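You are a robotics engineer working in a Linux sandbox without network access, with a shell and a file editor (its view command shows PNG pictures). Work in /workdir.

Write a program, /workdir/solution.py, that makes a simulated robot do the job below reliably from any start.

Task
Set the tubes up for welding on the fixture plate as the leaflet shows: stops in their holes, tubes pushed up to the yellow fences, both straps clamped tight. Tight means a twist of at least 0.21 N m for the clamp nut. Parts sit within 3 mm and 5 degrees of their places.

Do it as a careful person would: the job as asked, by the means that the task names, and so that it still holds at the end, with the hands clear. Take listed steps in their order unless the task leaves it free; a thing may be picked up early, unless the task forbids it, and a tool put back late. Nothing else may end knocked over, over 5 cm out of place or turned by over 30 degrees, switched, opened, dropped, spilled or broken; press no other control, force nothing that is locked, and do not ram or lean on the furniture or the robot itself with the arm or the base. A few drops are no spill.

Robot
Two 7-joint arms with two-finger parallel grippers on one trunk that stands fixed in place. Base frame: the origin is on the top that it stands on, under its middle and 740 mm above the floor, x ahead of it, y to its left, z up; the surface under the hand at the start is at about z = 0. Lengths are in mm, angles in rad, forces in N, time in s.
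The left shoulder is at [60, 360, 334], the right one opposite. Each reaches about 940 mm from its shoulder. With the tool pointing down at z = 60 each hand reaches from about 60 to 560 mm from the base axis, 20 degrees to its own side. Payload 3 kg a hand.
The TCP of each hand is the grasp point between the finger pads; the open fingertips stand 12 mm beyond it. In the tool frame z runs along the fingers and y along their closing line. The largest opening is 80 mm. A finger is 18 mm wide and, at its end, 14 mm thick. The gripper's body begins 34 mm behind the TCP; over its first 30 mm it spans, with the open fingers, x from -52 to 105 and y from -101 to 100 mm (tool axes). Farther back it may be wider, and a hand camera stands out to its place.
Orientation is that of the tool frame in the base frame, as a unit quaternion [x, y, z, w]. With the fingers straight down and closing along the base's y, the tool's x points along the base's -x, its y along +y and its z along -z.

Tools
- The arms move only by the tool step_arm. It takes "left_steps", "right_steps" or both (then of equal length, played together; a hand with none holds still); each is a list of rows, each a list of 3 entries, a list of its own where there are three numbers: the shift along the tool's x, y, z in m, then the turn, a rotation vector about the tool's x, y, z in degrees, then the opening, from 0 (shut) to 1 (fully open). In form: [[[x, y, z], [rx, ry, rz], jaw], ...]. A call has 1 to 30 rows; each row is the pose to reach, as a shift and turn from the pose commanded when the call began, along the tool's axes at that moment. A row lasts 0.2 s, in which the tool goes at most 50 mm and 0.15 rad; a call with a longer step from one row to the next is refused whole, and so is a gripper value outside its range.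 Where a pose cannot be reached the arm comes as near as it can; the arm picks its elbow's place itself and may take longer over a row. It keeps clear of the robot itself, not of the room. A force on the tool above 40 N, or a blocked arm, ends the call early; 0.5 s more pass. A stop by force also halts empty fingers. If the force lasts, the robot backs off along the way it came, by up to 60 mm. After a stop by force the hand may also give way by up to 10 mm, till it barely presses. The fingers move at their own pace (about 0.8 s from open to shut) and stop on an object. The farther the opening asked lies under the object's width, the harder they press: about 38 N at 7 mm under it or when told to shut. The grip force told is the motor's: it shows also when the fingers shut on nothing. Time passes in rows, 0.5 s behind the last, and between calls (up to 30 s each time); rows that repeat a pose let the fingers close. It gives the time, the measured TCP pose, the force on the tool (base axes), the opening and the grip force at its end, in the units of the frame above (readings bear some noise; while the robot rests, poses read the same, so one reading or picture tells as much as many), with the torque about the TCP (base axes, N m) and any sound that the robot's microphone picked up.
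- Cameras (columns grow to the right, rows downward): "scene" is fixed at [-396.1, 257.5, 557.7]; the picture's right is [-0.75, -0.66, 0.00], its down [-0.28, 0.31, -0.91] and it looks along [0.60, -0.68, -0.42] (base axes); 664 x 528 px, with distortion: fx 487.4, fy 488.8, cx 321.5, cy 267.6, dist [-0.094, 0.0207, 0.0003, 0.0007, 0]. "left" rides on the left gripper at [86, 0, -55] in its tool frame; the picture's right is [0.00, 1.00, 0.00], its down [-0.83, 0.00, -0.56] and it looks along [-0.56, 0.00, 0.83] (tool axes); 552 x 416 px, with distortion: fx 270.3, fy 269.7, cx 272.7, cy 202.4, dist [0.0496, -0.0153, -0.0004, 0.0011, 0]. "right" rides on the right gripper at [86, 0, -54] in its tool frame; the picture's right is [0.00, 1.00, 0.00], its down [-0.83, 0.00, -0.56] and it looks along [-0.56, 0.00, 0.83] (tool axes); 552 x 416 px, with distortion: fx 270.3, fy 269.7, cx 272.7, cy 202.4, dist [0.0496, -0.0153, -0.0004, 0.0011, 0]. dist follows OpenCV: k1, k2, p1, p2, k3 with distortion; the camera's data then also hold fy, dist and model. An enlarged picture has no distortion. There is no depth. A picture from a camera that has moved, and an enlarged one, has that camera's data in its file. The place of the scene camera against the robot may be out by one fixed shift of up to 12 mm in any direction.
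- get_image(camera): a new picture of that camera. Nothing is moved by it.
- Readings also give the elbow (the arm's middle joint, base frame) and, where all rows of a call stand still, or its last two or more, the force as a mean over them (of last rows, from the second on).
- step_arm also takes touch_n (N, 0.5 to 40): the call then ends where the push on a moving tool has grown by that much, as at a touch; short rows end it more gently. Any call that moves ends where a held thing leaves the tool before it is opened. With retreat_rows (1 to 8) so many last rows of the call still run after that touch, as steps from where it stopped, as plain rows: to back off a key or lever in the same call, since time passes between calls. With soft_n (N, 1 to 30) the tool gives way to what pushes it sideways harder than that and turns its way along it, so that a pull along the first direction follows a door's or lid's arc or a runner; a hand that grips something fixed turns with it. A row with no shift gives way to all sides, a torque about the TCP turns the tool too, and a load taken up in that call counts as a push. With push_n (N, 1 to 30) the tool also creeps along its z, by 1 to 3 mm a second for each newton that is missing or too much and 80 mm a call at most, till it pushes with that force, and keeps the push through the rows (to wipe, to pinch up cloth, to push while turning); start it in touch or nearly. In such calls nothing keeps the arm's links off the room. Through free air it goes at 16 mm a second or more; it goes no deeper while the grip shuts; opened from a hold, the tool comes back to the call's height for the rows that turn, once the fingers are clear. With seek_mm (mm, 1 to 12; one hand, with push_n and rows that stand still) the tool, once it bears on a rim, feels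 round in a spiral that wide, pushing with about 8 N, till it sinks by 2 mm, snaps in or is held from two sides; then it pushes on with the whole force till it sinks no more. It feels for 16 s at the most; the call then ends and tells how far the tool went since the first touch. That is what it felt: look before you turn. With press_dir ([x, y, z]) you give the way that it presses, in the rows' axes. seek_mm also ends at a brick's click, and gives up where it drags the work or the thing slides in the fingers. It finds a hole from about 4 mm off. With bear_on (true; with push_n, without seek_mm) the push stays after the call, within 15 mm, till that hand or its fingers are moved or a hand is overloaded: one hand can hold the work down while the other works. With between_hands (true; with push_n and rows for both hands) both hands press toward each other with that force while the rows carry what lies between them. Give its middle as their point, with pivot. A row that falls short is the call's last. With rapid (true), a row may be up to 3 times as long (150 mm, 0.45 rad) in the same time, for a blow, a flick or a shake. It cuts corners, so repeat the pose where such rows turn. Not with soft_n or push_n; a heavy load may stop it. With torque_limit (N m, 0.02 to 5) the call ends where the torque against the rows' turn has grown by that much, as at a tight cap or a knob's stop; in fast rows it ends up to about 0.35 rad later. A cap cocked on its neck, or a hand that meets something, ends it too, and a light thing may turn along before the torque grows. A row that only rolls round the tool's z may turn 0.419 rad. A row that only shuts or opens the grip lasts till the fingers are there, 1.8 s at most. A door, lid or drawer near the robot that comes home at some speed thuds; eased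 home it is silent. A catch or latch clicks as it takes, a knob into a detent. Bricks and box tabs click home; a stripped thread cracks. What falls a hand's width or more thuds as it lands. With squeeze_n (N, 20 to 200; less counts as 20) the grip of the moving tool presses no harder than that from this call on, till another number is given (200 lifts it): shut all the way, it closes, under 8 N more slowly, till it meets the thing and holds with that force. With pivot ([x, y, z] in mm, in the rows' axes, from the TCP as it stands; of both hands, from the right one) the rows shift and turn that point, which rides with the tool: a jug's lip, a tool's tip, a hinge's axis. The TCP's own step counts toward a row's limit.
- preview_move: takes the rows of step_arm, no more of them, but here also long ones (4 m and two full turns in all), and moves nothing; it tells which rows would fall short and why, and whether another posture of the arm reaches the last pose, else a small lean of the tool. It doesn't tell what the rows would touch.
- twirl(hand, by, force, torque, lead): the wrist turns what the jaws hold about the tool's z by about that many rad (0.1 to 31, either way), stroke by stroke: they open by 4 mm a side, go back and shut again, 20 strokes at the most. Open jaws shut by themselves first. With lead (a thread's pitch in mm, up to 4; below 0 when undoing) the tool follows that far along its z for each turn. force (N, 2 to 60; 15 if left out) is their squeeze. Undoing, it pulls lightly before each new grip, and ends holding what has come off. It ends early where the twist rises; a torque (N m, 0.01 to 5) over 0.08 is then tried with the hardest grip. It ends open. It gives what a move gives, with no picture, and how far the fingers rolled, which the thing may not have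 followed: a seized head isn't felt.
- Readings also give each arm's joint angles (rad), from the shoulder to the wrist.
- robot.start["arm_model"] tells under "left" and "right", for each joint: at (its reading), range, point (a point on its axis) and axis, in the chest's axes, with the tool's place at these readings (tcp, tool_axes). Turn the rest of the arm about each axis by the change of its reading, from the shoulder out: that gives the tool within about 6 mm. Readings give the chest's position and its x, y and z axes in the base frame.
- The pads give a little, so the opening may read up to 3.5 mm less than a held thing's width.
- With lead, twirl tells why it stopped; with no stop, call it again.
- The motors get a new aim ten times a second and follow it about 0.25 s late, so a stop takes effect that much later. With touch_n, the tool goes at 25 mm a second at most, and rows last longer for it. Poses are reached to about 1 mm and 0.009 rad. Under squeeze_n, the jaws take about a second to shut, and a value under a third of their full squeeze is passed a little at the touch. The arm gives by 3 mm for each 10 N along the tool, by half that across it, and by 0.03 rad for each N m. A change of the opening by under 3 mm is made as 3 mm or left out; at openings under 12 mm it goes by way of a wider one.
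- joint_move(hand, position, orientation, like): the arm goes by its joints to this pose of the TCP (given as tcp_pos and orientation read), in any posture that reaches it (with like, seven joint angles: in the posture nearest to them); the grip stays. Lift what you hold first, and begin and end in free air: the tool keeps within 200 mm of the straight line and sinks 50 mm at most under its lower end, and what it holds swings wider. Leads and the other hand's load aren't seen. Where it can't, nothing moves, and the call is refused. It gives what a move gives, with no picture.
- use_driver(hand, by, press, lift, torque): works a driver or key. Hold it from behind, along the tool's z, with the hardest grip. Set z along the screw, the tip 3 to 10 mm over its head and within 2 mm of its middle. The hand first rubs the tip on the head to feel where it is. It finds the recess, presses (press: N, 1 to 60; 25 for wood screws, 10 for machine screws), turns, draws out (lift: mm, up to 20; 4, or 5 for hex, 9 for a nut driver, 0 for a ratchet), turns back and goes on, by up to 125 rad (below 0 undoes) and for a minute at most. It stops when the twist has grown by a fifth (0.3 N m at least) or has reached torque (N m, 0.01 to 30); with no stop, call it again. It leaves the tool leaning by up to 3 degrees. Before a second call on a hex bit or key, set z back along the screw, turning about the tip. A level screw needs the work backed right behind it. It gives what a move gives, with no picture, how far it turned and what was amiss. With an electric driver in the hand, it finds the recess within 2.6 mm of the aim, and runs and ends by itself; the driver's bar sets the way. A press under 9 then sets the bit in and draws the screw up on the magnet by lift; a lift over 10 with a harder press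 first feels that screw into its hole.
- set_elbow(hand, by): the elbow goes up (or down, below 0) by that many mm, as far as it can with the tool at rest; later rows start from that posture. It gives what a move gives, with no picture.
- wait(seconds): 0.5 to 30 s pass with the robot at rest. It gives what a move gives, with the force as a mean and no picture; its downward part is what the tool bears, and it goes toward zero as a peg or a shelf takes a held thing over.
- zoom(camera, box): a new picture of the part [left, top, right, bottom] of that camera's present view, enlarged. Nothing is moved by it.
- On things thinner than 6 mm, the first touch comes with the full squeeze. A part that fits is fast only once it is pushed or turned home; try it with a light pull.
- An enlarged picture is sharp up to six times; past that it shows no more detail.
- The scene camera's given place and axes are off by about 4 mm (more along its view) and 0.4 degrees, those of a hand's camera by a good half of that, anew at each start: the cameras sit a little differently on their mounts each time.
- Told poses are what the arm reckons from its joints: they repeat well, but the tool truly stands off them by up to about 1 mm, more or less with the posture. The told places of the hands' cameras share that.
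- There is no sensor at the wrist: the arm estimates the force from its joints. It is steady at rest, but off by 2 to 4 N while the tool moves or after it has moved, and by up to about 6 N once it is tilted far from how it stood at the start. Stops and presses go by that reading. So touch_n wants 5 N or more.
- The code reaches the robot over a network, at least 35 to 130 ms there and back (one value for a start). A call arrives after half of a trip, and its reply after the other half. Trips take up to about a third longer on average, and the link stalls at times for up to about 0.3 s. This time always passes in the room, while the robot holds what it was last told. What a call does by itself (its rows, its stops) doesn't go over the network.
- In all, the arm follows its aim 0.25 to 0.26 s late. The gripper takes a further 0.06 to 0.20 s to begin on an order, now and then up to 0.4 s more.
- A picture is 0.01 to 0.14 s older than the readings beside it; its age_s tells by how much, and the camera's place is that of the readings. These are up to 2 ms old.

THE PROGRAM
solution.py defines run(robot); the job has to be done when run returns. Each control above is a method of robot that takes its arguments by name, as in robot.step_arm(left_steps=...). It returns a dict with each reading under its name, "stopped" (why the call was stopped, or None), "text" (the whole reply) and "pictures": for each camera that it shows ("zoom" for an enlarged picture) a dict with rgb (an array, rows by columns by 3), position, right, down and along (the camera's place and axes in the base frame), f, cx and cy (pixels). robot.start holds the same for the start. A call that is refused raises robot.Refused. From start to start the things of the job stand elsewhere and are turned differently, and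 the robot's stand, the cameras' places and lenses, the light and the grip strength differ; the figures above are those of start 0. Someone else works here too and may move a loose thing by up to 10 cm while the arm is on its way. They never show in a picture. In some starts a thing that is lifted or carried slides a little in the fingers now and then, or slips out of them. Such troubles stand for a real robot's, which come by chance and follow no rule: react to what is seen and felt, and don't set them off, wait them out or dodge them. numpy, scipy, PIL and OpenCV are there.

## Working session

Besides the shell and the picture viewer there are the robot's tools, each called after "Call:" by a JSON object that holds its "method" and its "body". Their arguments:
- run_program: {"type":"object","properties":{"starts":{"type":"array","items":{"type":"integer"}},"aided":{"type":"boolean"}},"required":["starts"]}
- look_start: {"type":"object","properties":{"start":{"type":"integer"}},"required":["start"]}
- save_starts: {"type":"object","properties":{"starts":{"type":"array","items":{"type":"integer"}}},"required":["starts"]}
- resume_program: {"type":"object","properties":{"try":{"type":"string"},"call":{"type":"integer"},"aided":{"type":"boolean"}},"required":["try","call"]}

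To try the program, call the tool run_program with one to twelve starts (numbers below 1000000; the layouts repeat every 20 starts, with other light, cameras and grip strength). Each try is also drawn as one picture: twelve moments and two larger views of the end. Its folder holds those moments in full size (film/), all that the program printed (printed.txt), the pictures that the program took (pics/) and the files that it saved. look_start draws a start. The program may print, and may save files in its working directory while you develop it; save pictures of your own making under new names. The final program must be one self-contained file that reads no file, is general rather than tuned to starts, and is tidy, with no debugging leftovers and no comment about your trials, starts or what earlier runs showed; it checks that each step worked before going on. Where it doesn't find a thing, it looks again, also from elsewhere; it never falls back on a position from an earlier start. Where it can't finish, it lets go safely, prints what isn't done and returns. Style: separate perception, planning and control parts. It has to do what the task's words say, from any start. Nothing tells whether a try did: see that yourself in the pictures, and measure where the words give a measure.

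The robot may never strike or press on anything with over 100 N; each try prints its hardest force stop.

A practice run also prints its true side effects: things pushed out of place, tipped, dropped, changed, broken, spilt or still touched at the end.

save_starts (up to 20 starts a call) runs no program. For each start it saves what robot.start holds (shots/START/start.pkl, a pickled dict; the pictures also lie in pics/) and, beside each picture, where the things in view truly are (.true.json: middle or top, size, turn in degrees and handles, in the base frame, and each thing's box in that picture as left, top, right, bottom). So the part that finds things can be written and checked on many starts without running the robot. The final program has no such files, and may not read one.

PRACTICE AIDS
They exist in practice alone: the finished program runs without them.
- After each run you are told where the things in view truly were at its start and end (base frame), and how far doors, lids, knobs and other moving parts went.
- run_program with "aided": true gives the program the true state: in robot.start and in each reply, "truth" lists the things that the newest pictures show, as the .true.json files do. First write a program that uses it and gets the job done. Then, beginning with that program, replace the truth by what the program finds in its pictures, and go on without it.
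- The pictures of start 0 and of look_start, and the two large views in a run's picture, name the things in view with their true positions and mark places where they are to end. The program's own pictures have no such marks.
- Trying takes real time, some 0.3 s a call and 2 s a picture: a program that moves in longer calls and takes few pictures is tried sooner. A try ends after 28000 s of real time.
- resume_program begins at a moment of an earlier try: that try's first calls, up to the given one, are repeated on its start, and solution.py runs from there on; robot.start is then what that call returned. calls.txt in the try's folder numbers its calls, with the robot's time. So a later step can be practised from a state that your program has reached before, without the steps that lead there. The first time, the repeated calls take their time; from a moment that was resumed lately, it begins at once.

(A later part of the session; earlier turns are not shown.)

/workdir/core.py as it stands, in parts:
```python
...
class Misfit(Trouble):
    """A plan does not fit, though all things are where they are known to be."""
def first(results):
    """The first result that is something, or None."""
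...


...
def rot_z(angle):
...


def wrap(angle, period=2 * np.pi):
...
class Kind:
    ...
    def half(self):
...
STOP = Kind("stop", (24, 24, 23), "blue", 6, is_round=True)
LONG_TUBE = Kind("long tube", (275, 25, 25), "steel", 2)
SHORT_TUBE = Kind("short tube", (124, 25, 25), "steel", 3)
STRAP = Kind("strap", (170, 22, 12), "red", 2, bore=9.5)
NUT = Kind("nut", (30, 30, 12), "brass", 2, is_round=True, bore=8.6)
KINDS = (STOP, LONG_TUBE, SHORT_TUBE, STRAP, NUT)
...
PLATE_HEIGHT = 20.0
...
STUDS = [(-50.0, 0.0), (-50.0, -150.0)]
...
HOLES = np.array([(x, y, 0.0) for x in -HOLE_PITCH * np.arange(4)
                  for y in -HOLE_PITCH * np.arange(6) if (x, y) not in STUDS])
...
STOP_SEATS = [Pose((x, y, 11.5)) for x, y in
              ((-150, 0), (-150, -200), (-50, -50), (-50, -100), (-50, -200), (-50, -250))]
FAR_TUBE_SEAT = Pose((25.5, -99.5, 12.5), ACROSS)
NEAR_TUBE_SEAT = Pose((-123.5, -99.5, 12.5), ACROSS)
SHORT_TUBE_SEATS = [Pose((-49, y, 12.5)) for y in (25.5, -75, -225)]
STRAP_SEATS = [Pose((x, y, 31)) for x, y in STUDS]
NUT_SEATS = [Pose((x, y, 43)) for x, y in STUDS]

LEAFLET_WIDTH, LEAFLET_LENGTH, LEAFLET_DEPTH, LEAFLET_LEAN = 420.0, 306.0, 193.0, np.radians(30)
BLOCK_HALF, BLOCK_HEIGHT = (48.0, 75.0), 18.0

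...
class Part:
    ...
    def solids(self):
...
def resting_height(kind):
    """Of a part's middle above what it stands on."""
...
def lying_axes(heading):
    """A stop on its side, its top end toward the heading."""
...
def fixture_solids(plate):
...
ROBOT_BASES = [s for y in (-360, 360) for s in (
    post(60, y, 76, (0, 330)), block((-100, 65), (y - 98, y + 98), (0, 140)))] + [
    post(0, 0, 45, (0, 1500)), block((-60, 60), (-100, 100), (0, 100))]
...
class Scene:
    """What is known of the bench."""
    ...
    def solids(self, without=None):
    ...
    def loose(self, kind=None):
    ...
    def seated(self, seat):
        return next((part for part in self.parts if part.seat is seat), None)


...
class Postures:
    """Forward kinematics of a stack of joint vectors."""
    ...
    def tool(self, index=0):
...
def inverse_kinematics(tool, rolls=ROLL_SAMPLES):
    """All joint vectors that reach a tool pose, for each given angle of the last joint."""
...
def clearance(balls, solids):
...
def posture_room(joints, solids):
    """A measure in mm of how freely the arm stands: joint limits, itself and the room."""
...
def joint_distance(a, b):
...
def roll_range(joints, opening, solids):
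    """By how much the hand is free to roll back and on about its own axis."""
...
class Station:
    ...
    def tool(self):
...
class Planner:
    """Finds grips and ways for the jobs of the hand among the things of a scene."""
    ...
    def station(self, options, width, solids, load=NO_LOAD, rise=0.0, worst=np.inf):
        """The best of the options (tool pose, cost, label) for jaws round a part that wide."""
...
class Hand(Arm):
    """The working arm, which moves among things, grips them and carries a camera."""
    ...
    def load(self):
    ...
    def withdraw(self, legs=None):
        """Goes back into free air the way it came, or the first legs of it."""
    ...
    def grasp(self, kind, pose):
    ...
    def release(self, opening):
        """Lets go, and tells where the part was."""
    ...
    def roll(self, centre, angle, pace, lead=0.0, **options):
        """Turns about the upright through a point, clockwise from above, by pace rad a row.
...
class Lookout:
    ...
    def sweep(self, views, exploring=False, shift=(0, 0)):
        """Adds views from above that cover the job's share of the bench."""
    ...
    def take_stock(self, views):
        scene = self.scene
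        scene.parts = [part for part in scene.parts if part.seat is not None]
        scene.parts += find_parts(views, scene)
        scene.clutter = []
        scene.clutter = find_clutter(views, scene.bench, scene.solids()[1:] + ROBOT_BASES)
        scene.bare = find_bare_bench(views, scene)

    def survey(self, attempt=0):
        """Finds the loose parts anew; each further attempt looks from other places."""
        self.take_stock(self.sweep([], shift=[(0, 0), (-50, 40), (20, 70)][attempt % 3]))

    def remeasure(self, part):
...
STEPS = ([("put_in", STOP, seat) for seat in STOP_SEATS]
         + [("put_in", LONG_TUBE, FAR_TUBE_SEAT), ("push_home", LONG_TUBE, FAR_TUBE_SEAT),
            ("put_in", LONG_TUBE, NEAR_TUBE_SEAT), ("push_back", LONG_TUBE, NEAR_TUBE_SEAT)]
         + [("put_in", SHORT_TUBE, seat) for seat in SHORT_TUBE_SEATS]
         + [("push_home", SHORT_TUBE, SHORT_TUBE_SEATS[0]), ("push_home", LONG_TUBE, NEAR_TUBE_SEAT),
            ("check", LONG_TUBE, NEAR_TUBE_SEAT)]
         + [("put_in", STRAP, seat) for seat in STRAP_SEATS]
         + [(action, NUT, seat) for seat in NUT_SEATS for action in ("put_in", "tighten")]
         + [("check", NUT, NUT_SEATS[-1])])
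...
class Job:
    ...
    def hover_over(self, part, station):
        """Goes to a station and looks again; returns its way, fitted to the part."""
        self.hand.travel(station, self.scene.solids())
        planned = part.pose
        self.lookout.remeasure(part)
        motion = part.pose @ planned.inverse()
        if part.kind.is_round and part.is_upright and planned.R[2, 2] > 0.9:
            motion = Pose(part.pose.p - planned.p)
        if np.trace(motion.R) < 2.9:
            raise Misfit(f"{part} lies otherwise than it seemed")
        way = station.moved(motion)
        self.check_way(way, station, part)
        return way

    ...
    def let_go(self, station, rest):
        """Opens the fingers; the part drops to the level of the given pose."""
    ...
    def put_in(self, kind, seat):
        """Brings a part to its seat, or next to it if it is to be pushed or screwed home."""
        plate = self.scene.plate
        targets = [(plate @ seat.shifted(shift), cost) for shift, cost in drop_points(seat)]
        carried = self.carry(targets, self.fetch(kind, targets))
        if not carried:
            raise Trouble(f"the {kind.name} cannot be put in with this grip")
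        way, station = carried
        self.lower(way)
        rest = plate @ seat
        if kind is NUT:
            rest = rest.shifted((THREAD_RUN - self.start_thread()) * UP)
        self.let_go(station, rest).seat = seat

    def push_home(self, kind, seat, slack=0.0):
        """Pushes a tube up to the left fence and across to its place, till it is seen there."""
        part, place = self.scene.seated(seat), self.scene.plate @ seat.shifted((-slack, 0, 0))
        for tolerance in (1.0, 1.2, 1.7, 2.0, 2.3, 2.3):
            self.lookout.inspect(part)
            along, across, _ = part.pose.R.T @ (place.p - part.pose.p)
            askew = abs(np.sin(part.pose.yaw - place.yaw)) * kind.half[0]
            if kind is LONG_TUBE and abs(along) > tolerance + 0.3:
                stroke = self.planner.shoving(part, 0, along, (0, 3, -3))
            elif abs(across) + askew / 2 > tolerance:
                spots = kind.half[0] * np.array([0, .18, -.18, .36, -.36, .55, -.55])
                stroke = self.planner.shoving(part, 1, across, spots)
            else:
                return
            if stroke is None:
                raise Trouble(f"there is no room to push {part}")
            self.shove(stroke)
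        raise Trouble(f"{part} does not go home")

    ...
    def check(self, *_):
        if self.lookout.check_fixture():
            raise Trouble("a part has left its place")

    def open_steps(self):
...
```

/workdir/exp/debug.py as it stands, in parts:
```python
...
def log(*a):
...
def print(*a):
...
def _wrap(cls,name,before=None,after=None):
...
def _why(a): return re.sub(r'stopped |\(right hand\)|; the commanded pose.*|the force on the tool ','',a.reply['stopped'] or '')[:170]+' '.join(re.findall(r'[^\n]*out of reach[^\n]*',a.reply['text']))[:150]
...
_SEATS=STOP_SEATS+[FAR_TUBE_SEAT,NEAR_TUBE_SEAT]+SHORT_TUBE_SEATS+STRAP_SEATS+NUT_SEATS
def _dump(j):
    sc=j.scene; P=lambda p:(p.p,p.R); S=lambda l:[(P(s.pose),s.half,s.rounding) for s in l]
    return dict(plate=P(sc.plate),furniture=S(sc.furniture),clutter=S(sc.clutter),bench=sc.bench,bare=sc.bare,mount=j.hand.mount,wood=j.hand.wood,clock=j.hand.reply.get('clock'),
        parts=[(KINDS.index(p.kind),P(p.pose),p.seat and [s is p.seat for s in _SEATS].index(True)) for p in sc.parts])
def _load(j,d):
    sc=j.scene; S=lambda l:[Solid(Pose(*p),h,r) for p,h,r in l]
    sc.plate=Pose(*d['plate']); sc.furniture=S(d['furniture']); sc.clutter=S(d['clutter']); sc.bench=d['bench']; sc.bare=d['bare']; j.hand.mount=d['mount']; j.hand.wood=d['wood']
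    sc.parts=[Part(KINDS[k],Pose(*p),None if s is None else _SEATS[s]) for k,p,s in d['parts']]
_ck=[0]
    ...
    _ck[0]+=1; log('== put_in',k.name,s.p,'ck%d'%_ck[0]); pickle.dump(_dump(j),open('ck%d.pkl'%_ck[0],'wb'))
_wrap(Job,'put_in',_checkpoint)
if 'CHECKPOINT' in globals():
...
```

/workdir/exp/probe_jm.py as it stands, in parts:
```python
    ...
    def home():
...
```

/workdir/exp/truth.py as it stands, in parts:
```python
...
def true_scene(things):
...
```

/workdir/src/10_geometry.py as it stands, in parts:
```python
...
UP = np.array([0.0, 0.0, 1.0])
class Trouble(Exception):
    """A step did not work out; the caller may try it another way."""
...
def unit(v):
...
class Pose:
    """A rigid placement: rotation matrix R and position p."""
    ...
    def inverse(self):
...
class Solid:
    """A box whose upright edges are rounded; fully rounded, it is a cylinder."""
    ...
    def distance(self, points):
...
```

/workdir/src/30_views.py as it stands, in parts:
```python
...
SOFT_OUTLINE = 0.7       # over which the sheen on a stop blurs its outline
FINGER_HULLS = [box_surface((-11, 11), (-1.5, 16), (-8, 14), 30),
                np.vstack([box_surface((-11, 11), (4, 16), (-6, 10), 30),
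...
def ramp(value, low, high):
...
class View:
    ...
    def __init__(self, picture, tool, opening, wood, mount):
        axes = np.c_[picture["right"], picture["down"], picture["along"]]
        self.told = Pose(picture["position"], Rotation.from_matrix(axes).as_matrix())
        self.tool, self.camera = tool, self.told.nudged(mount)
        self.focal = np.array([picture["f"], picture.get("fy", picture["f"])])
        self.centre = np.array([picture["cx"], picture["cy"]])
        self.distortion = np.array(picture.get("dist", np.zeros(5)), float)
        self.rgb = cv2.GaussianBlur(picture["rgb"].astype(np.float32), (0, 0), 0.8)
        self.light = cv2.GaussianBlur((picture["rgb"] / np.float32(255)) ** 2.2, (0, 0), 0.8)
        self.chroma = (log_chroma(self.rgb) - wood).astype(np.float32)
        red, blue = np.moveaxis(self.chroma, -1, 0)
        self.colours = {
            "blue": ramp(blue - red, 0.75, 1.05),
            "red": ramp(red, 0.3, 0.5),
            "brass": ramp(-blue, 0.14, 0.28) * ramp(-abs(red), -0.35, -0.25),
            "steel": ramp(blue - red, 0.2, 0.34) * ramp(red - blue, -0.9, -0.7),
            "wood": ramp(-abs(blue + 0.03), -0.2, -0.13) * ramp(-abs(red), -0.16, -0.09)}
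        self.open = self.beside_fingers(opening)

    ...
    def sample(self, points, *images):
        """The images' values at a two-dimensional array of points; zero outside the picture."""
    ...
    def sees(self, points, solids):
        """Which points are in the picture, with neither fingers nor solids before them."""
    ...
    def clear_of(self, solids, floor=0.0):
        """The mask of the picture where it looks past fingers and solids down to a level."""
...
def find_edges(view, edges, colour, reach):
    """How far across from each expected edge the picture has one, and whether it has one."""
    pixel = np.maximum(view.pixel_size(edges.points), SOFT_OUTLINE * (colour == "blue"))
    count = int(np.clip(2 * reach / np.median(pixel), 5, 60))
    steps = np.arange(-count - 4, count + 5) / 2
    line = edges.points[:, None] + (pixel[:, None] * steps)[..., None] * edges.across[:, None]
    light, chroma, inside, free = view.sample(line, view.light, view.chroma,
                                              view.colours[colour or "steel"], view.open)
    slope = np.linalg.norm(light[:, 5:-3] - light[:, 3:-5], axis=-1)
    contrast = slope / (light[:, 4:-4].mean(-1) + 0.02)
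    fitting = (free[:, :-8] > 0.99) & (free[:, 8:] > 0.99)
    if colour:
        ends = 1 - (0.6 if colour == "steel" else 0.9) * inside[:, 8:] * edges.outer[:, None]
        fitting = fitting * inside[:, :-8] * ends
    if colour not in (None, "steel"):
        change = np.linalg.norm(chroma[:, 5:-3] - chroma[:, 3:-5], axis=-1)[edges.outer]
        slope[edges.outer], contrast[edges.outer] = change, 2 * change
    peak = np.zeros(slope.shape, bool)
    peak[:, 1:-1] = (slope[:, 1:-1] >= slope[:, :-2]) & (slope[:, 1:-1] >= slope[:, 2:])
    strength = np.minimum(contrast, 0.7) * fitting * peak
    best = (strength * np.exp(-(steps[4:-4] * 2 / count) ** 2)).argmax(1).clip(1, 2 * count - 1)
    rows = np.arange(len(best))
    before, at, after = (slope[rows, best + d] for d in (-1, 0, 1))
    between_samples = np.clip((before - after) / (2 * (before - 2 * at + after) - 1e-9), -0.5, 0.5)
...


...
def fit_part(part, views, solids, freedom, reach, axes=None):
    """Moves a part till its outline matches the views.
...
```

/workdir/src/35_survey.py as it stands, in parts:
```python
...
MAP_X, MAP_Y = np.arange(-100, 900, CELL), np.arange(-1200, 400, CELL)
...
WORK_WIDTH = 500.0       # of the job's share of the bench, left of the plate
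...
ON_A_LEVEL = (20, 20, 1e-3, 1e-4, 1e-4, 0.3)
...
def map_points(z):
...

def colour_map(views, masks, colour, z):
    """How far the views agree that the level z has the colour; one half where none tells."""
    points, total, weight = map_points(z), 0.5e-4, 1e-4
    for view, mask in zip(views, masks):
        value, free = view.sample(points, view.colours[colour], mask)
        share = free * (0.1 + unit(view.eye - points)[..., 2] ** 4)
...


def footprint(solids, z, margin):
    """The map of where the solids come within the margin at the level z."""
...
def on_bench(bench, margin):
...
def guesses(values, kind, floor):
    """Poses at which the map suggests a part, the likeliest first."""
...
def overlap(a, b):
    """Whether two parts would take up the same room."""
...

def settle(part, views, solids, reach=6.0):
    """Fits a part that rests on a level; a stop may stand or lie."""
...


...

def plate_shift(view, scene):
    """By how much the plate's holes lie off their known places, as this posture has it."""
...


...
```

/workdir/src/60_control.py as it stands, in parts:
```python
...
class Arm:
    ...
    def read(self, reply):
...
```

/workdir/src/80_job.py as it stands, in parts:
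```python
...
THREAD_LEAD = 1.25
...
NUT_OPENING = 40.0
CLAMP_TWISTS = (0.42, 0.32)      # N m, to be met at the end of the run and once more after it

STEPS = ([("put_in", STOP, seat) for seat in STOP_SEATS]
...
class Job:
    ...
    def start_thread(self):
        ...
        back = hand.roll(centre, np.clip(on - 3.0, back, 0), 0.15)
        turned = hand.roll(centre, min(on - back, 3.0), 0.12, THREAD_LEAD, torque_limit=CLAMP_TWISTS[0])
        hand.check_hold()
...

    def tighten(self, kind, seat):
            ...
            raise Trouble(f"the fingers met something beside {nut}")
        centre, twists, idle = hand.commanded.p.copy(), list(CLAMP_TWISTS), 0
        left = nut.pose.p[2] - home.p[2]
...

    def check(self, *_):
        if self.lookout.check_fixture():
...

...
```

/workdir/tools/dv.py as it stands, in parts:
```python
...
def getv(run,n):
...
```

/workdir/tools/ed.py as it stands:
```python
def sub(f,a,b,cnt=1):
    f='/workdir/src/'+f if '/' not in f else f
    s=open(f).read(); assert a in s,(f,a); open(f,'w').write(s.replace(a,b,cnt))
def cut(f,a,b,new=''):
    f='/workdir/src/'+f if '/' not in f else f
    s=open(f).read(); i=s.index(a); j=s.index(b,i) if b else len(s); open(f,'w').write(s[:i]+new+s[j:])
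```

```bash
cd /workdir && export OMP_NUM_THREADS=1 OPENBLAS_NUM_THREADS=1; cat > /tmp/e.py <<'E'
exec(open('tools/ed.py').read())
sub('80_job.py','CLAMP_TWISTS = (0.42, 0.32)      # N m, to be met at the end of the run and once more after it\n',
 'CLAMP_TWIST = 0.42       # N m\nSLIPPING_TWIST = 0.28    # N m, asked for where the pads slip before that\n')
sub('80_job.py','torque_limit=CLAMP_TWISTS[0]','torque_limit=CLAMP_TWIST')
cut('80_job.py','        centre, twists, idle =','    def check(self','''        grip_height = hand.commanded.p - nut.pose.p
        left, stalls = nut.pose.p[2] - home.p[2], 0
        while stalls < 2 or left > 1.5:
            if left < -3 or stalls > 4:
                raise Trouble(f"{nut} does not get tight on its strap")
            centre = nut.pose.p + grip_height
            back, on = roll_range(hand.joints, station.opening, self.scene.furniture)
            back = hand.roll(centre, np.clip(on - 3.3, back, 0), 0.35)
            hand.grasp(NUT, hand.pose.inverse() @ nut.pose)
            turned = hand.roll(centre, min(on - back, 3.3), 0.12, THREAD_LEAD,
                               torque_limit=CLAMP_TWIST if left > -0.5 else SLIPPING_TWIST)
            has_stalled = "torque" in (hand.reply["stopped"] or "")
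            stalls = (stalls if turned < 0.6 else 0) + 1 if has_stalled else 0
            hand.release(NUT_OPENING)
            left -= max(turned, 0.1) * THREAD_LEAD / (2 * np.pi)
            nut.pose.p[2] = home.p[2] + max(left, 0)

''')
# ---- perception
sub('30_views.py','''ramp(blue - red, 0.75, 1.05)''','''ramp(blue - red, 0.68, 0.95)''')
sub('30_views.py','''        change = np.linalg.norm(chroma[:, 5:-3] - chroma[:, 3:-5], axis=-1)[edges.outer]
        slope[edges.outer], contrast[edges.outer] = change, 2 * change''','''        change = np.linalg.norm(chroma[:, 5:-3] - chroma[:, 3:-5], axis=-1)
        glaring = (contrast * inside[:, :-8]).max(1) > np.maximum(GLARE, 6 * change.max(1))
        fitting[glaring] = (in_view * inside[:, :-8])[glaring]
        by_colour = edges.outer & ~glaring
        slope[by_colour], contrast[by_colour] = change[by_colour], 2 * change[by_colour]''')
sub('30_views.py','''    fitting = (free[:, :-8] > 0.99) & (free[:, 8:] > 0.99)
''','''    fitting = in_view = (free[:, :-8] > 0.99) & (free[:, 8:] > 0.99)
''')
sub('30_views.py','FINGER_HULLS =','GLARE = 0.8              # the contrast at which brightness tells an edge better than colour\nFINGER_HULLS =')
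sub('35_survey.py','''def colour_map(views, masks, colour, z):
    """How far the views agree that the level z has the colour; one half where none tells."""
    points, total, weight = map_points(z), 0.5e-4, 1e-4
    for view, mask in zip(views, masks):
        value, free = view.sample(points, view.colours[colour], mask)''','''def off_the_plate(view, plate):
    """Where the picture has steel that is brighter than the plate."""
    grey = view.rgb.mean(2)
    level, free = view.sample(plate(HOLES + (0, 25, 0))[None], grey, view.open)
    level = np.percentile(level[free > 0.99], 40) if (free > 0.99).any() else 255.0
    return view.colours["steel"] * ramp(grey / (level + 1), 1.2, 1.5)


def colour_map(views, masks, layers, z):
    """How far the views agree that the level z has a colour; one half where none tells."""
    points, total, weight = map_points(z), 0.5e-4, 1e-4
    for view, mask, layer in zip(views, masks, layers):
        value, free = view.sample(points, layer, mask)''')
cut('35_survey.py','def settle(','def plate_shift','''def best_views(part, views, solids):
    return sorted(views, key=lambda view: -unit(view.eye - part.pose.p)[2]
                  - 2 * view.sees(part.pose.p[None] + 30 * UP, solids)[0])[:3]


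def settle(part, views, solids, reach=6.0):
    """Fits a part that rests on a level; a loose stop may stand or lie."""
    near = best_views(part, views, solids)
    fits = [fit_part(part, near, solids, ON_A_LEVEL, reach)]
    if part.kind is STOP and part.seat is None and fits[0].match < 0.85:
        floor = part.pose.p[2] - (resting_height(STOP) if part.is_upright else STOP.half[0])
        x, y, _ = fits[0].part.pose.p
        poses = [Pose((x, y, floor + resting_height(STOP)))] + [
            Pose((x, y, floor + STOP.half[0]), lying_axes(heading))
            for heading in np.arange(8) * np.pi / 4]
        fits += [fit_part(Part(STOP, pose), near, solids, ON_A_LEVEL, 8.0) for pose in poses]
    return max(fits, key=lambda fit: fit.match + 0.08 * fit.part.is_upright)


def suggested_parts(views, scene, fixed, found):
    """Parts that the colours suggest on the bench and on the plate, beside those found."""
    plate_top = footprint(fixture_solids(scene.plate)[:1], 10, 0.1)
    for on_plate in (False, True):
        floor = scene.floor + on_plate * PLATE_HEIGHT
        masks = [view.clear_of(fixed, floor) for view in views]
        for kind in KINDS:
            layers = [off_the_plate(view, scene.plate) if on_plate and kind.colour == "steel"
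                      else view.colours[kind.colour] for view in views]
            values = colour_map(views, masks, layers, floor + (20 if kind is STOP else kind.size[2] - 1))
            values *= on_bench(scene.bench, -2) & (MAP_Y < scene.plate.p[1] + WORK_WIDTH)
            if not on_plate or kind.is_round:
                values *= plate_top == on_plate
            values *= ~footprint(fixed + [s for p in found for s in p.solids], floor + 8, 1)
            for pose in guesses(values, kind, floor):
                if not on_plate or fixture_solids(scene.plate)[0].distance(pose.p) < 25:
                    yield Part(kind, pose)


def find_parts(views, scene):
    """The loose parts that the views show, at their last known places or elsewhere."""
    found, seated = [], [part for part in scene.parts if part.seat is not None]
    fixed = scene.furniture + ROBOT_BASES + [s for part in seated for s in part.solids]
    for part in itertools.chain(scene.loose(), suggested_parts(views, scene, fixed, found)):
        if not any(overlap(part, other) for other in found + seated):
            fit = settle(part, views, fixed + [s for other in found for s in other.solids])
            if fit.match > 0.65 and fit.seen > 0.4:
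                found.append(fit.part)
    return found


''')
E
python3 /tmp/e.py; ./build.sh; cat tools/tp.py | head -60; cat /tmp/t1.py | head -30
```

```text
import sys,pickle,time,glob; sys.path.insert(0,'/workdir')
from core import *
exec(open('/workdir/exp/truth.py').read())
np.set_printoptions(precision=1,suppress=True,linewidth=170)
def load_views(fs,mount=np.zeros(6),w=None):
    ps=[pickle.load(open(f,'rb')) for f in fs]; w=wood_chroma(ps[0]) if w is None else w
    return [View(p,Pose(p['tool_p'],p['tool_R']),p['opening'],w,mount) for p in ps]
def draw(v,parts=(),solids=(),k=2):
    im=cv2.resize(v.rgb[:,:,::-1].clip(0,255).astype(np.uint8),None,fx=k,fy=k,interpolation=cv2.INTER_CUBIC)
    m=cv2.resize(v.open,None,fx=k,fy=k); im[(m>0.2)&(m<0.8)]=(255,0,255)
    def dots(P,c):
        for u in (v.project(P)+0.5)*k-0.5:
            if 0<=u[0]<im.shape[1]-1 and 0<=u[1]<im.shape[0]-1: im[int(u[1]+.5),int(u[0]+.5)]=c
    for p in parts: dots(part_edges(p,v.eye).points,(0,255,0))
    for s in solids:
        h=np.minimum(s.half,2000)
        for kx in range(3):
            for a,b in itertools.product((1,-1),(1,-1)):
                P=np.zeros((200,3)); P[:,kx]=np.linspace(-1,1,200); P[:,(kx+1)%3]=a; P[:,(kx+2)%3]=b; dots(s.pose(P*h),(0,255,255))
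    return im
def survey(s):
    d=sorted(glob.glob(f'/workdir/data2/{s}'))[-1]; num=lambda f:int(re.findall(r'\d+',f)[-1])
    t0=time.time(); A=load_views(sorted(glob.glob(d+'/[sc]*.pkl'),key=num)); V=A[:6]; th=pickle.load(open(f'/workdir/data/{int(s)%20}/things.pkl','rb')); T=true_scene(th)
    plate=find_plate(V); mount,plate=calibrate(A,plate); ms=[measure_holes(v,plate,fixture_solids(plate),2) for v in A[6:]]; n='%.2f'%max(np.abs((m-plate(k)).mean(0)).max() if len(k) else 9 for k,m in ms)
    for v in A: v.camera=v.told.nudged(mount)
    sc=Scene(plate); sc.bench=find_bench(V); blk=find_block(V,plate)
    sc.furniture=fixture_solids(plate)+wall_solids(sc.bench)+[blk]
    lf=find_leaflets(V,sc.bench,sc.furniture+ROBOT_BASES); sc.furniture+=lf; t1=time.time()
    sc.parts=find_parts(V,sc); t2=time.time()
    sc.clutter=find_clutter(V,sc.bench,sc.solids()[1:]+ROBOT_BASES)
    tl=[x for x in T.furniture if abs(x.half[2]-153)<1]
    print(s,'t %.0f %.0f %.0f'%(t1-t0,t2-t1,time.time()-t2),'n',n,'plate',plate.p-T.plate.p,'wall %.1f back %.0f'%(sc.bench[1][0]-T.bench[1][0],sc.bench[0][1]-T.bench[0][1]),'blk',(blk.pose.p-T.furniture[10].pose.p)[:2],
      'leaf',[((x.pose.p-min(tl,key=lambda y:np.linalg.norm(y.pose.p-x.pose.p)).pose.p)[:2].round().astype(int).tolist(),int(x.half[1]*2)) for x in lf[::2]],end=' ')
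    errs=[]; used=set()
    for t in T.parts:
        c=[p for p in sc.parts if p.kind is t.kind and np.linalg.norm(p.pose.p-t.pose.p)<9]
        if not c: print('\n   MISSING',t,end=''); continue
        used.add(c[0]); errs.append(np.linalg.norm(c[0].pose.p-t.pose.p))
        if t.kind is STOP and c[0].pose.R[:,2]@t.pose.R[:,2]<0.97: print('\n   AXIS',t,c[0].pose.R[:,2],end='')
    for p in sc.parts:
        if p not in used: print('\n   EXTRA',p,p.pose.p[2].round(),end='')
    print(' err %.1f'%max(errs),'clutter',[(*c.pose.p[:2].round().astype(int).tolist(),*(np.array(c.half)*2).astype(int).tolist()) for c in sc.clutter if c.pose.p[1]<plate.p[1]+330],flush=True)
    return A,sc
if __name__=='__main__':
    for s in sys.argv[1:]:
        V,sc=survey(s)
    cv2.imwrite('/workdir/v/t.png',cv2.resize(np.vstack([np.hstack([draw(V[i],sc.parts,sc.furniture+sc.clutter+ROBOT_BASES) for i in r]) for r in ((0,1),(2,3),(4,5))]),None,fx=0.7,fy=0.7,interpolation=cv2.INTER_AREA))
import sys; sys.path.insert(0,'/workdir/tools')
from dv import *
T=true_scene(pickle.load(open('/workdir/data/9/things.pkl','rb')))
for n in (13,15,17,19,21,23,49):
    v=getv('023',n); p=min(T.parts,key=lambda p:np.linalg.norm(p.pose.p[:2]-v.tool.p[:2])); p=Part(p.kind,p.pose.shifted(.55*UP))
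    f=settle(p,[v],[]); print(n,p.kind.name,'%.2f'%f.match,f.part.pose.p-p.pose.p,'along %.1f'%((f.part.pose.p-p.pose.p)@unit((p.pose.p-v.eye)*(1,1,0))))
for n in (14,16,18,20,22,24,26,36,38,46,50):
    v=getv('023',n); p=v.held
    if p.kind is STOP: p.pose=p.pose@Pose((0,0,1))
    f=fit_held(p,[v]); g=fit_part(p,[v],[],(4,.5,4,.008,.1,.008),6,v.tool.R); print(n,p.kind.name,'%.2f'%f.match,(f.part.pose.p-p.pose.p)@v.tool.R,'%.2f'%g.match,(g.part.pose.p-p.pose.p)@v.tool.R)
```

```bash
cd /workdir && export OMP_NUM_THREADS=1 OPENBLAS_NUM_THREADS=1; grep "stock" runs/025_start7/log.txt runs/023_start9/log.txt runs/025_start9/log.txt | cut -c1-75 | head -12; cat > /tmp/rs.py <<'E'
import sys; sys.path.insert(0,'/workdir/tools')
from dv import *
SE=[(STOP,s) for s in STOP_SEATS]+[(LONG_TUBE,FAR_TUBE_SEAT),(LONG_TUBE,NEAR_TUBE_SEAT)]+[(SHORT_TUBE,s) for s in SHORT_TUBE_SEATS]+[(STRAP,s) for s in STRAP_SEATS]
def scene_of(run,v):
    d=pickle.load(open(glob.glob(f'/workdir/runs/{run}*')[0]+'/ck1.pkl','rb')); S=lambda l:[Solid(Pose(*p),h,r) for p,h,r in l]
    sc=Scene(Pose(*d['plate']),S(d['furniture']),[],v.parts,d['bench'],d['bare']); return sc
if __name__=='__main__':
  for a in sys.argv[1:]:
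    run,n=a.split(':'); n=int(n); V=[getv(run,k) for k in range(n-5,n+1)]; sc=scene_of(run,V[-1]); out=[]
    for k,s in SE:
        p=next((p for p in sc.parts if p.seat and p.kind is k and np.linalg.norm(p.pose.p-sc.plate(s.p))<25),None)
        t=Part(k,p.pose if p else sc.plate@s,s); f=settle(t,V,sc.solids(p),5.0)
        out.append('%s%s %.2f/%.1f %.1f'%('+' if p else '-',k.name[:2],f.match,f.seen,np.linalg.norm(f.part.pose.p-t.pose.p)))
    print(a,' | '.join(out))
E
python3 /tmp/rs.py 025_start0:37 025_start0:55 025_start0:72 025_start5:19
```

```text
runs/025_start7/log.txt:  45 stock v12 26s [6, 2, 3, 2, 2] plate [ 364.33 -
runs/025_start7/log.txt: 275 stock v31 16s [0, 2, 3, 2, 2] plate [ 364.33 -
runs/025_start7/log.txt: 318 stock v38 15s [0, 2, 3, 2, 2] plate [ 364.33 -
runs/025_start7/log.txt: 595 stock v60 16s [0, 0, 1, 2, 2] plate [ 364.33 -
runs/025_start7/log.txt: 681 stock v71 16s [0, 0, 1, 2, 2] plate [ 364.33 -
runs/023_start9/log.txt:  46 stock v12 16s [6, 2, 3, 2, 2] plate [ 364.68 -
runs/025_start9/log.txt:  46 stock v12 25s [6, 2, 3, 2, 2] plate [ 364.55 -
runs/025_start9/log.txt: 163 stock v23 13s [4, 2, 3, 2, 2] plate [ 364.55 -
runs/025_start9/log.txt: 423 stock v51 13s [1, 2, 3, 2, 2] plate [ 364.55 -
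runs/025_start9/log.txt: 601 stock v73 14s [1, 2, 3, 2, 2] plate [ 364.55 -
runs/025_start9/log.txt: 777 stock v95 13s [1, 2, 3, 2, 2] plate [ 364.55 -
runs/025_start9/log.txt: 954 stock v117 18s [1, 2, 3, 2, 2] plate [ 364.55 
025_start0:37 +st 0.96/1.0 1.1 | +st 0.99/1.0 1.7 | +st 0.97/1.0 1.6 | +st 0.97/1.0 1.4 | +st 0.99/1.0 3.0 | +st 0.94/1.0 1.3 | +lo 1.00/0.9 0.9 | -lo 0.16/1.0 2.6 | -sh 0.48/0.9 1.5 | -sh 0.24/1.0 3.9 | -sh 0.20/1.0 1.6 | -st 0.00/1.0 0.0 | -st 0.00/1.0 0.0
025_start0:55 +st 0.88/0.7 1.6 | +st 0.00/0.7 0.0 | +st 0.08/0.8 1.5 | +st 0.91/0.9 1.6 | +st 1.00/1.0 2.7 | +st 0.88/1.0 0.9 | +lo 0.99/0.9 0.8 | +lo 0.48/1.0 4.8 | +sh 1.00/0.9 0.9 | +sh 1.00/1.0 1.1 | -sh 0.22/1.0 1.5 | -st 0.00/1.0 0.0 | -st 0.00/1.0 0.0
025_start0:72 +st 0.93/0.7 1.5 | +st 0.00/0.7 0.0 | +st 0.03/0.5 3.2 | +st 0.90/0.9 1.2 | +st 1.00/0.8 2.7 | +st 0.80/0.9 1.2 | +lo 1.00/0.9 0.9 | +lo 0.41/1.0 1.2 | +sh 1.00/0.9 1.0 | +sh 1.00/1.0 0.9 | +sh 1.00/1.0 1.0 | -st 0.00/1.0 0.0 | -st 0.00/1.0 0.0
025_start5:19 -st 0.00/1.0 0.0 | -st 0.00/1.0 0.0 | -st 0.00/1.0 0.0 | -st 0.00/1.0 0.0 | -st 0.00/1.0 0.0 | -st 0.00/1.0 0.0 | -lo 0.21/0.9 2.5 | -lo 0.15/1.0 5.4 | -sh 0.45/1.0 4.4 | -sh 0.18/1.0 6.1 | -sh 0.14/1.0 1.2 | -st 0.00/1.0 0.0 | -st 0.00/1.0 0.0
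```

```bash
cd /workdir && export OMP_NUM_THREADS=1 OPENBLAS_NUM_THREADS=1; cat > /tmp/e.py <<'E'
exec(open('tools/ed.py').read())
sub('20_things.py','''NUT_SEATS = [Pose((x, y, 43)) for x, y in STUDS]
''','''NUT_SEATS = [Pose((x, y, 43)) for x, y in STUDS]
SEATS = {STOP: STOP_SEATS, LONG_TUBE: [FAR_TUBE_SEAT, NEAR_TUBE_SEAT],
         SHORT_TUBE: SHORT_TUBE_SEATS, STRAP: STRAP_SEATS, NUT: NUT_SEATS}
''')
sub('20_things.py','''        return next((part for part in self.parts if part.seat is seat), None)
''','''        return first(part for part in self.parts if part.seat is seat)

    def off_seat(self, part, seat):
        """How far a part lies from a seat along and across it, and by how much it is turned."""
        place = self.plate @ seat
        along, across, _ = np.abs(place.inverse()(part.pose.p))
        return along, across, 0.0 if part.kind.is_round else abs(wrap(part.pose.yaw - place.yaw, np.pi))
''')
sub('70_lookout.py','''        scene.parts = [part for part in scene.parts if part.seat is not None]
        scene.parts += find_parts(views, scene)
''','''        scene.parts = [p for p in scene.parts if p.seat is not None] + find_parts(views, scene)
        for tube, seat in itertools.product(scene.loose(LONG_TUBE), SEATS[LONG_TUBE]):
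            if not scene.seated(seat) and np.less(scene.off_seat(tube, seat), (60, 25, 0.15)).all():
                tube.seat = seat
''')
sub('70_lookout.py','''        self.take_stock(self.sweep([], shift=[(0, 0), (-50, 40), (20, 70)][attempt % 3]))
''','''        views = self.sweep([], shift=[(0, 0), (-50, 40), (20, 70)][attempt % 3])
        self.review_seats(views)
        self.take_stock(views)

    def review_seats(self, views):
        """Finds out which seats are taken; False if a part has vanished from its seat."""
        scene, all_there = self.scene, True
        for kind, seat in ((kind, seat) for kind in KINDS for seat in SEATS[kind]):
            part = scene.seated(seat)
            fit = settle(part or Part(kind, scene.plate @ seat, seat), views, scene.solids(part), 5.0)
            if fit.seen < 0.35:
                continue
            if part and fit.match < 0.55:
                scene.parts.remove(part)
                all_there = False
                for tube in map(scene.seated, SEATS[LONG_TUBE]):
                    if tube:
                        tube.done.clear()
            elif part and not kind.is_round:
                part.pose = fit.part.pose
            elif not part and kind is not NUT and fit.match > 0.78 and np.less(
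                    scene.off_seat(fit.part, seat), (5, 5, 0.1)).all():
                scene.parts.append(fit.part)
        return all_there

    def check_fixture(self):
        """Looks the fixture over from close by; False if a part has vanished from its seat."""
        solids = self.scene.solids()
        return self.review_seats([view for y, yaw in ((-20, 0), (-110, 180), (-200, 0))
                                  for view in self.view(self.scene.plate((-50, y, 25)), 230,
                                                        yaw + np.array([0, 30, -30, 180]),
                                                        (26, 14, 34), solids)])
''')
sub('80_job.py','''        if self.lookout.check_fixture():
            raise Trouble("a part has left its place")
''','''        """Measures all parts on the fixture, and opens the steps again for those that are off."""
        scene = self.scene
        if not self.lookout.check_fixture():
            raise Trouble("a part has left its place")
        for part in scene.parts:
            if part.seat is not None and not part.kind.is_round:
                along, across, turn = scene.off_seat(part, part.seat)
                if np.hypot(along, across) > 2.6 or turn > np.radians(4):
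                    self.reopen(part)
                    raise Misfit(f"{part} is {np.hypot(along, across):.1f} mm and "
                                 f"{np.degrees(turn):.1f} degrees off")

    def reopen(self, part):
        """A strap is to be laid on anew, a tube to be pushed once more."""
        if part.kind is STRAP and not any(map(self.scene.seated, NUT_SEATS)):
            part.seat = None
        for tube in (part, *map(self.scene.seated, SEATS[LONG_TUBE])):
            tube.done.clear()
''')
sub('80_job.py','''         + [("put_in", STRAP, seat) for seat in STRAP_SEATS]
''','''         + [("put_in", STRAP, seat) for seat in STRAP_SEATS] + [("check", STRAP, STRAP_SEATS[-1])]
''')
sub('80_job.py','''        self.let_go(station, rest).seat = seat
''','''        part = self.let_go(station, rest)
        part.seat = seat
        if kind.is_round:
            part.pose = rest
''')
sub('80_job.py','''            self.lookout.inspect(part)
            along''','''            self.lookout.inspect(part)
            along''')
sub('80_job.py','''        self.lookout.remeasure(part)
        motion''','''        try:
            self.lookout.remeasure(part)
        except Trouble:
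            self.planner.failed.append(station.tool)
            raise
        motion''')
# debug
d='/workdir/exp/debug.py'
sub(d,"""p.seat and [s is p.seat for s in _SEATS].index(True)) for p in sc.parts])""","""p.seat and [s is p.seat for s in _SEATS].index(True),p.done) for p in sc.parts])""")
sub(d,"""None if s is None else _SEATS[s]) for k,p,s in d['parts']]""","""None if s is None else _SEATS[s],*dn) for k,p,s,*dn in d['parts']]""")
sub(d,"_wrap(Job,'put_in',_checkpoint)","_wrap(Job,'put_in',_checkpoint); _wrap(Job,'tighten',lambda j,k,s:log('== tighten'))")
open(d,'a').write('''_wrap(Hand,'roll',after=lambda r,dt,h,c,a,*x,**k:'torque_limit' in k and (h.reply['stopped'] or abs(r-a)>0.1 or a<2) and log('  roll %.2f of %.2f'%(r,a),h.pose.p,'T',h.torque[2],k['torque_limit'],_why(h)[:50]))
_wrap(Job,'tighten',after=lambda r,dt,j,k,s:log('  tight',j.hand.pose.p,j.hand.joints))
_wrap(Lookout,'review_seats',after=lambda r,dt,l,v:log('  review v%d'%_n[0],r,' '.join('%s(%.1f,%.1f,%.1f)'%(p.kind.name[:2],*(l.scene.plate.inverse()(p.pose.p)-p.seat.p)[:2],np.degrees(l.scene.off_seat(p,p.seat)[2])) for p in l.scene.parts if p.seat and not p.kind.is_round)))
''')
E
python3 /tmp/e.py; ./build.sh; cat > tools/mock.py <<'E'
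# offline run of the job with perfect perception and ideal motion: mock.py [-v] [-m] layouts (layout:seed with -m moves parts at random)
import sys,pickle,time; sys.path.insert(0,'/workdir')
import core; from core import *
exec(open('/workdir/exp/truth.py').read())
np.set_printoptions(precision=1,suppress=True,linewidth=170)
V='-v' in sys.argv; PATHS='-p' in sys.argv
def _pitch(t): return round(float(np.degrees(np.arccos(-t.R[2,2].clip(-1,1))*np.sign(t.R[2,0]))))
def _tool(t): return '(%.0f,%.0f,%.0f y%d p%d)'%(*t.p,np.degrees(np.arctan2(-t.R[0,1],t.R[1,1])),_pitch(t))
class FakeHand(Hand):
    def __init__(s):
        s.joints=np.array([0,-0.3,0,2.2,0,1.2,0.]); s.pose=s.commanded=Postures(s.joints).tool(); s.opening=80.; s.held=None; s.way_out=[]; s.reply={'stopped':None}; s.left=0
    def goto(s,p):
        q=inverse_kinematics(p); q=q[posture_room(q,[])>-30] if len(q) else q
        if len(q): s.joints=q[joint_distance(q,s.joints).argmin()]
        s.pose=s.commanded=p
    def play(s,poses,**o):
        s.reply={'stopped':None}
        if 'torque_limit' in o:
            s.left+=1
            if J.scene.seated(J.step[2]) and J.scene.seated(J.step[2]).pose.p[2]<63.2: s.reply={'stopped':'torque'}; return False
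        for p in poses[::3]+poses[-1:]: s.goto(p)
        return True
    def reaches(s,*t): return True
    def set_opening(s,o,**k): s.opening=max(o,30.) if o==0 and J.step[0]!='push_home' and J.step[0]!='push_back' else o
    def swing_to(s,q): s.joints=q; s.pose=s.commanded=Postures(q).tool(); return True
    def travel(s,st,solids):
        if PATHS: return Hand.travel(s,st,solids)
        s.withdraw(); s.opening=s.opening if s.held else st.opening; s.swing_to(st.postures[(st.costs+0.5*joint_distance(st.postures,s.joints)).argmin()])
    def look(s): return None
class FakeLookout(Lookout):
    def first_survey(s): pass
    def survey(s,a=0): pass
    def remeasure(s,p): pass
    def measure_held(s,e): pass
    def review_seats(s,v):
        if len(v)<3: J.notes.append('views%d'%len(v))
        return True
    def inspect(s,part):
        if not s.view(part.pose.p,130+part.kind.size[0]/2.5,np.degrees(part.pose.yaw)+np.array([90,-90,60,-60,120,-120,0,180]),(26,14,34),s.scene.solids()): raise Trouble('no view')
core.plate_shift=lambda *a:np.zeros(3); core.rest_left_arm=lambda r:None
core.print=lambda *a:(J.notes.append(a[0][:90]) if not a[0].startswith(('The tubes are','Not done')) else None, V and print(*a))
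class Mock(Job):
    def __init__(s,sc):
        s.robot=None; s.hand=FakeHand(); s.scene=sc; s.planner=Planner(sc); s.lookout=FakeLookout(s.hand,s.planner); s.notes=[]
    def open_steps(s):
        o=Job.open_steps(s); s.step=o and o[0]; return o
    def pick(s,t):
        if V: print('pick',t.part,'cost %.1f %.1f %.1f'%(t.grip.cost,t.pick.cost,t.place.cost),_tool(t.pick.tool),'->',_tool(t.place.tool),t.pick.opening,t.place.opening,'%.0fs'%(time.time()-t0),flush=True)
        elif t.cost>9 or not t.part.is_upright: s.notes.append('%s%s p%d>p%d c%.0f'%(t.part.kind.name[:2],'' if t.part.is_upright else 'L',_pitch(t.pick.tool),_pitch(t.place.tool),t.cost))
        Job.pick(s,t)
    def set_aside(s,st=None): s.notes.append('aside:'+s.hand.held.kind.name[:5]); Job.set_aside(s,st)
    def drag(s,k):
        s.notes.append('drag:%s %d'%(k.part.kind.name[:5],np.linalg.norm(k.target.p-k.part.pose.p))); Job.drag(s,k)
    def tighten(s,k,seat):
        s.hand.left=0; Job.tighten(s,k,seat)
        if s.hand.left>15: s.notes.append('strokes%d'%s.hand.left)
    def recover(s,a):
        if len(s.notes)>4 and s.notes[-1]==s.notes[-2]: raise Trouble('stuck')
        Job.recover(s,a)
def scene_for(a):
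    sc=true_scene(pickle.load(open(f'/workdir/data/{a.split(":")[0]}/things.pkl','rb'))); (n,b),(r,l)=sc.bench
    sc.bench=np.array([(0.,b-4),(r+4,l)])
    P=map_points(0)[::12,::12].reshape(-1,3); sc.bare=P[(P[:,0]>30)&(P[:,0]<b-34)&(P[:,1]>r+34)&(P[:,1]<sc.plate.p[1]+320)]
    if ':' in a:
        rng=np.random.default_rng(int(a.split(':')[1])*100+int(a.split(':')[0]))
        for p in [sc.loose(k)[rng.integers(k.count)] for k in (STOP,STOP,KINDS[rng.integers(1,5)],KINDS[rng.integers(1,5)])]:
            for _ in range(99):
                d=rot_z(rng.uniform(0,7))[:,0]*rng.uniform(30,100); q=Pose(p.pose.p+d,rot_z(rng.normal(0,.2))@p.pose.R)
                if p.kind is STOP and rng.random()<0.7: q=Pose((*q.p[:2],12),lying_axes(rng.uniform(0,7)))
                B=Part(p.kind,q).balls
                if clearance(B[None],sc.solids(p)[1:]+ROBOT_BASES)[0]>4 and B[:,0].min()>15: p.pose=q; break
    return sc
if __name__=='__main__':
  for a in [x for x in sys.argv[1:] if x[0]!='-']:
    t0=time.time(); J=Mock(scene_for(a)); J.run()
    print(a,'OK' if not J.open_steps() else 'FAIL','%.0fs'%(time.time()-t0),'; '.join(dict.fromkeys(J.notes)) if J.open_steps() else '; '.join(J.notes),flush=True)
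E
timeout 500 python3 tools/mock.py -v 0
```

```text
pick the stop at (37, -731) cost 0.6 0.1 0.2 (36,-731,29 y0 p-15) -> (216,-366,37 y135 p-15) 40.0 40.0 1s
pick the stop at (163, -556) cost 0.0 0.1 0.2 (163,-556,29 y0 p0) -> (215,-565,38 y0 p0) 40.0 40.0 2s
pick the stop at (68, -592) cost 0.0 0.2 0.2 (68,-592,29 y0 p0) -> (315,-415,38 y29 p0) 40.0 40.0 2s
pick the stop at (93, -780) cost 0.0 0.2 0.2 (93,-780,29 y0 p0) -> (315,-465,38 y29 p0) 40.0 40.0 2s
pick the stop at (168, -803) cost 0.0 0.2 0.2 (168,-803,29 y-120 p0) -> (315,-565,38 y29 p0) 40.0 40.0 3s
pick the stop at (87, -527) cost 0.0 0.8 0.1 (87,-527,29 y74 p0) -> (315,-615,38 y29 p0) 40.0 40.0 3s
pick the long tube at (454, -92) cost 0.0 0.3 2.2 (454,-92,20 y-171 p0) -> (370,-474,40 y90 p0) 41.0 31.0 4s
pick the long tube at (318, -186) cost 0.0 0.3 0.3 (318,-186,20 y1 p0) -> (262,-474,40 y90 p0) 41.0 41.0 7s
pick the short tube at (404, -257) cost 3.4 0.1 2.9 (428,-256,29 y-177 p0) -> (291,-340,54 y0 p0) 41.0 41.0 15s
pick the short tube at (191, -261) cost 1.4 1.3 2.0 (215,-264,20 y172 p0) -> (291,-440,40 y0 p0) 31.0 41.0 16s
pick the strap at (415, -752) cost 0.4 1.6 0.3 (427,-752,14 y178 p0) -> (92,-660,14 y90 p0) 28.0 38.0 21s
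pick the short tube at (515, -781) cost 1.4 0.6 2.0 (491,-781,20 y-1 p0) -> (291,-590,40 y0 p0) 41.0 41.0 26s
pick the strap at (92, -648) cost 0.0 0.3 0.2 (92,-648,14 y90 p0) -> (315,-365,59 y0 p0) 38.0 38.0 28s
pick the strap at (458, -704) cost 0.0 0.4 0.7 (458,-704,14 y4 p0) -> (315,-515,59 y180 p0) 38.0 38.0 29s
pick the nut at (491, -436) cost 0.0 0.3 0.7 (491,-436,14 y-14 p0) -> (315,-365,79 y-105 p0) 46.0 46.0 30s
pick the nut at (472, -543) cost 0.0 0.3 1.0 (472,-543,14 y152 p0) -> (315,-515,79 y-30 p0) 46.0 46.0 32s
The tubes are set up and both straps are clamped.
0 OK 34s aside:strap; drag:short 24
```

```bash
cd /workdir && export OMP_NUM_THREADS=1 OPENBLAS_NUM_THREADS=1
(timeout 570 python3 tools/mock.py 1 2 3 4 5 6 7 8 9 10 > /tmp/m1.txt 2>&1 &  timeout 570 python3 tools/mock.py 11 12 13 14 15 16 17 18 19 > /tmp/m2.txt 2>&1; wait); cat /tmp/m1.txt /tmp/m2.txt | cut -c1-330
```

```text
1 OK 47s stL p0>p0 c5; aside:stop; stL p50>p-40 c3
2 OK 48s drag:strap 100
3 FAIL 28s Looking again: no stop can be gripped.; The job is not finished: stuck.
4 OK 39s drag:short 120; drag:strap 80
5 OK 54s aside:strap; drag:short 80
6 OK 35s drag:strap 36
7 OK 37s aside:strap; drag:short 37
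8 OK 36s aside:strap; drag:short 37
9 OK 32s 
10 OK 56s stL p-15>p-15 c7; aside:stop; stL p50>p-40 c3; aside:strap; drag:short 24
11 OK 33s aside:strap; drag:short 49
12 OK 59s aside:strap; drag:short 24
13 OK 33s aside:strap; drag:short 37
14 OK 43s drag:short 64
15 OK 53s stL p0>p0 c3; aside:stop; stL p-34>p56 c5; drag:short 49; aside:strap; drag:short 50
```

```bash
cd /workdir; cat /tmp/m1.txt /tmp/m2.txt | cut -c1-330; pgrep -af mock.py
```

```text
1 OK 47s stL p0>p0 c5; aside:stop; stL p50>p-40 c3
2 OK 48s drag:strap 100
3 FAIL 28s Looking again: no stop can be gripped.; The job is not finished: stuck.
4 OK 39s drag:short 120; drag:strap 80
5 OK 54s aside:strap; drag:short 80
6 OK 35s drag:strap 36
7 OK 37s aside:strap; drag:short 37
8 OK 36s aside:strap; drag:short 37
9 OK 32s 
10 OK 56s stL p-15>p-15 c7; aside:stop; stL p50>p-40 c3; aside:strap; drag:short 24
11 OK 33s aside:strap; drag:short 49
12 OK 59s aside:strap; drag:short 24
13 OK 33s aside:strap; drag:short 37
14 OK 43s drag:short 64
15 OK 53s stL p0>p0 c3; aside:stop; stL p-34>p56 c5; drag:short 49; aside:strap; drag:short 50
```

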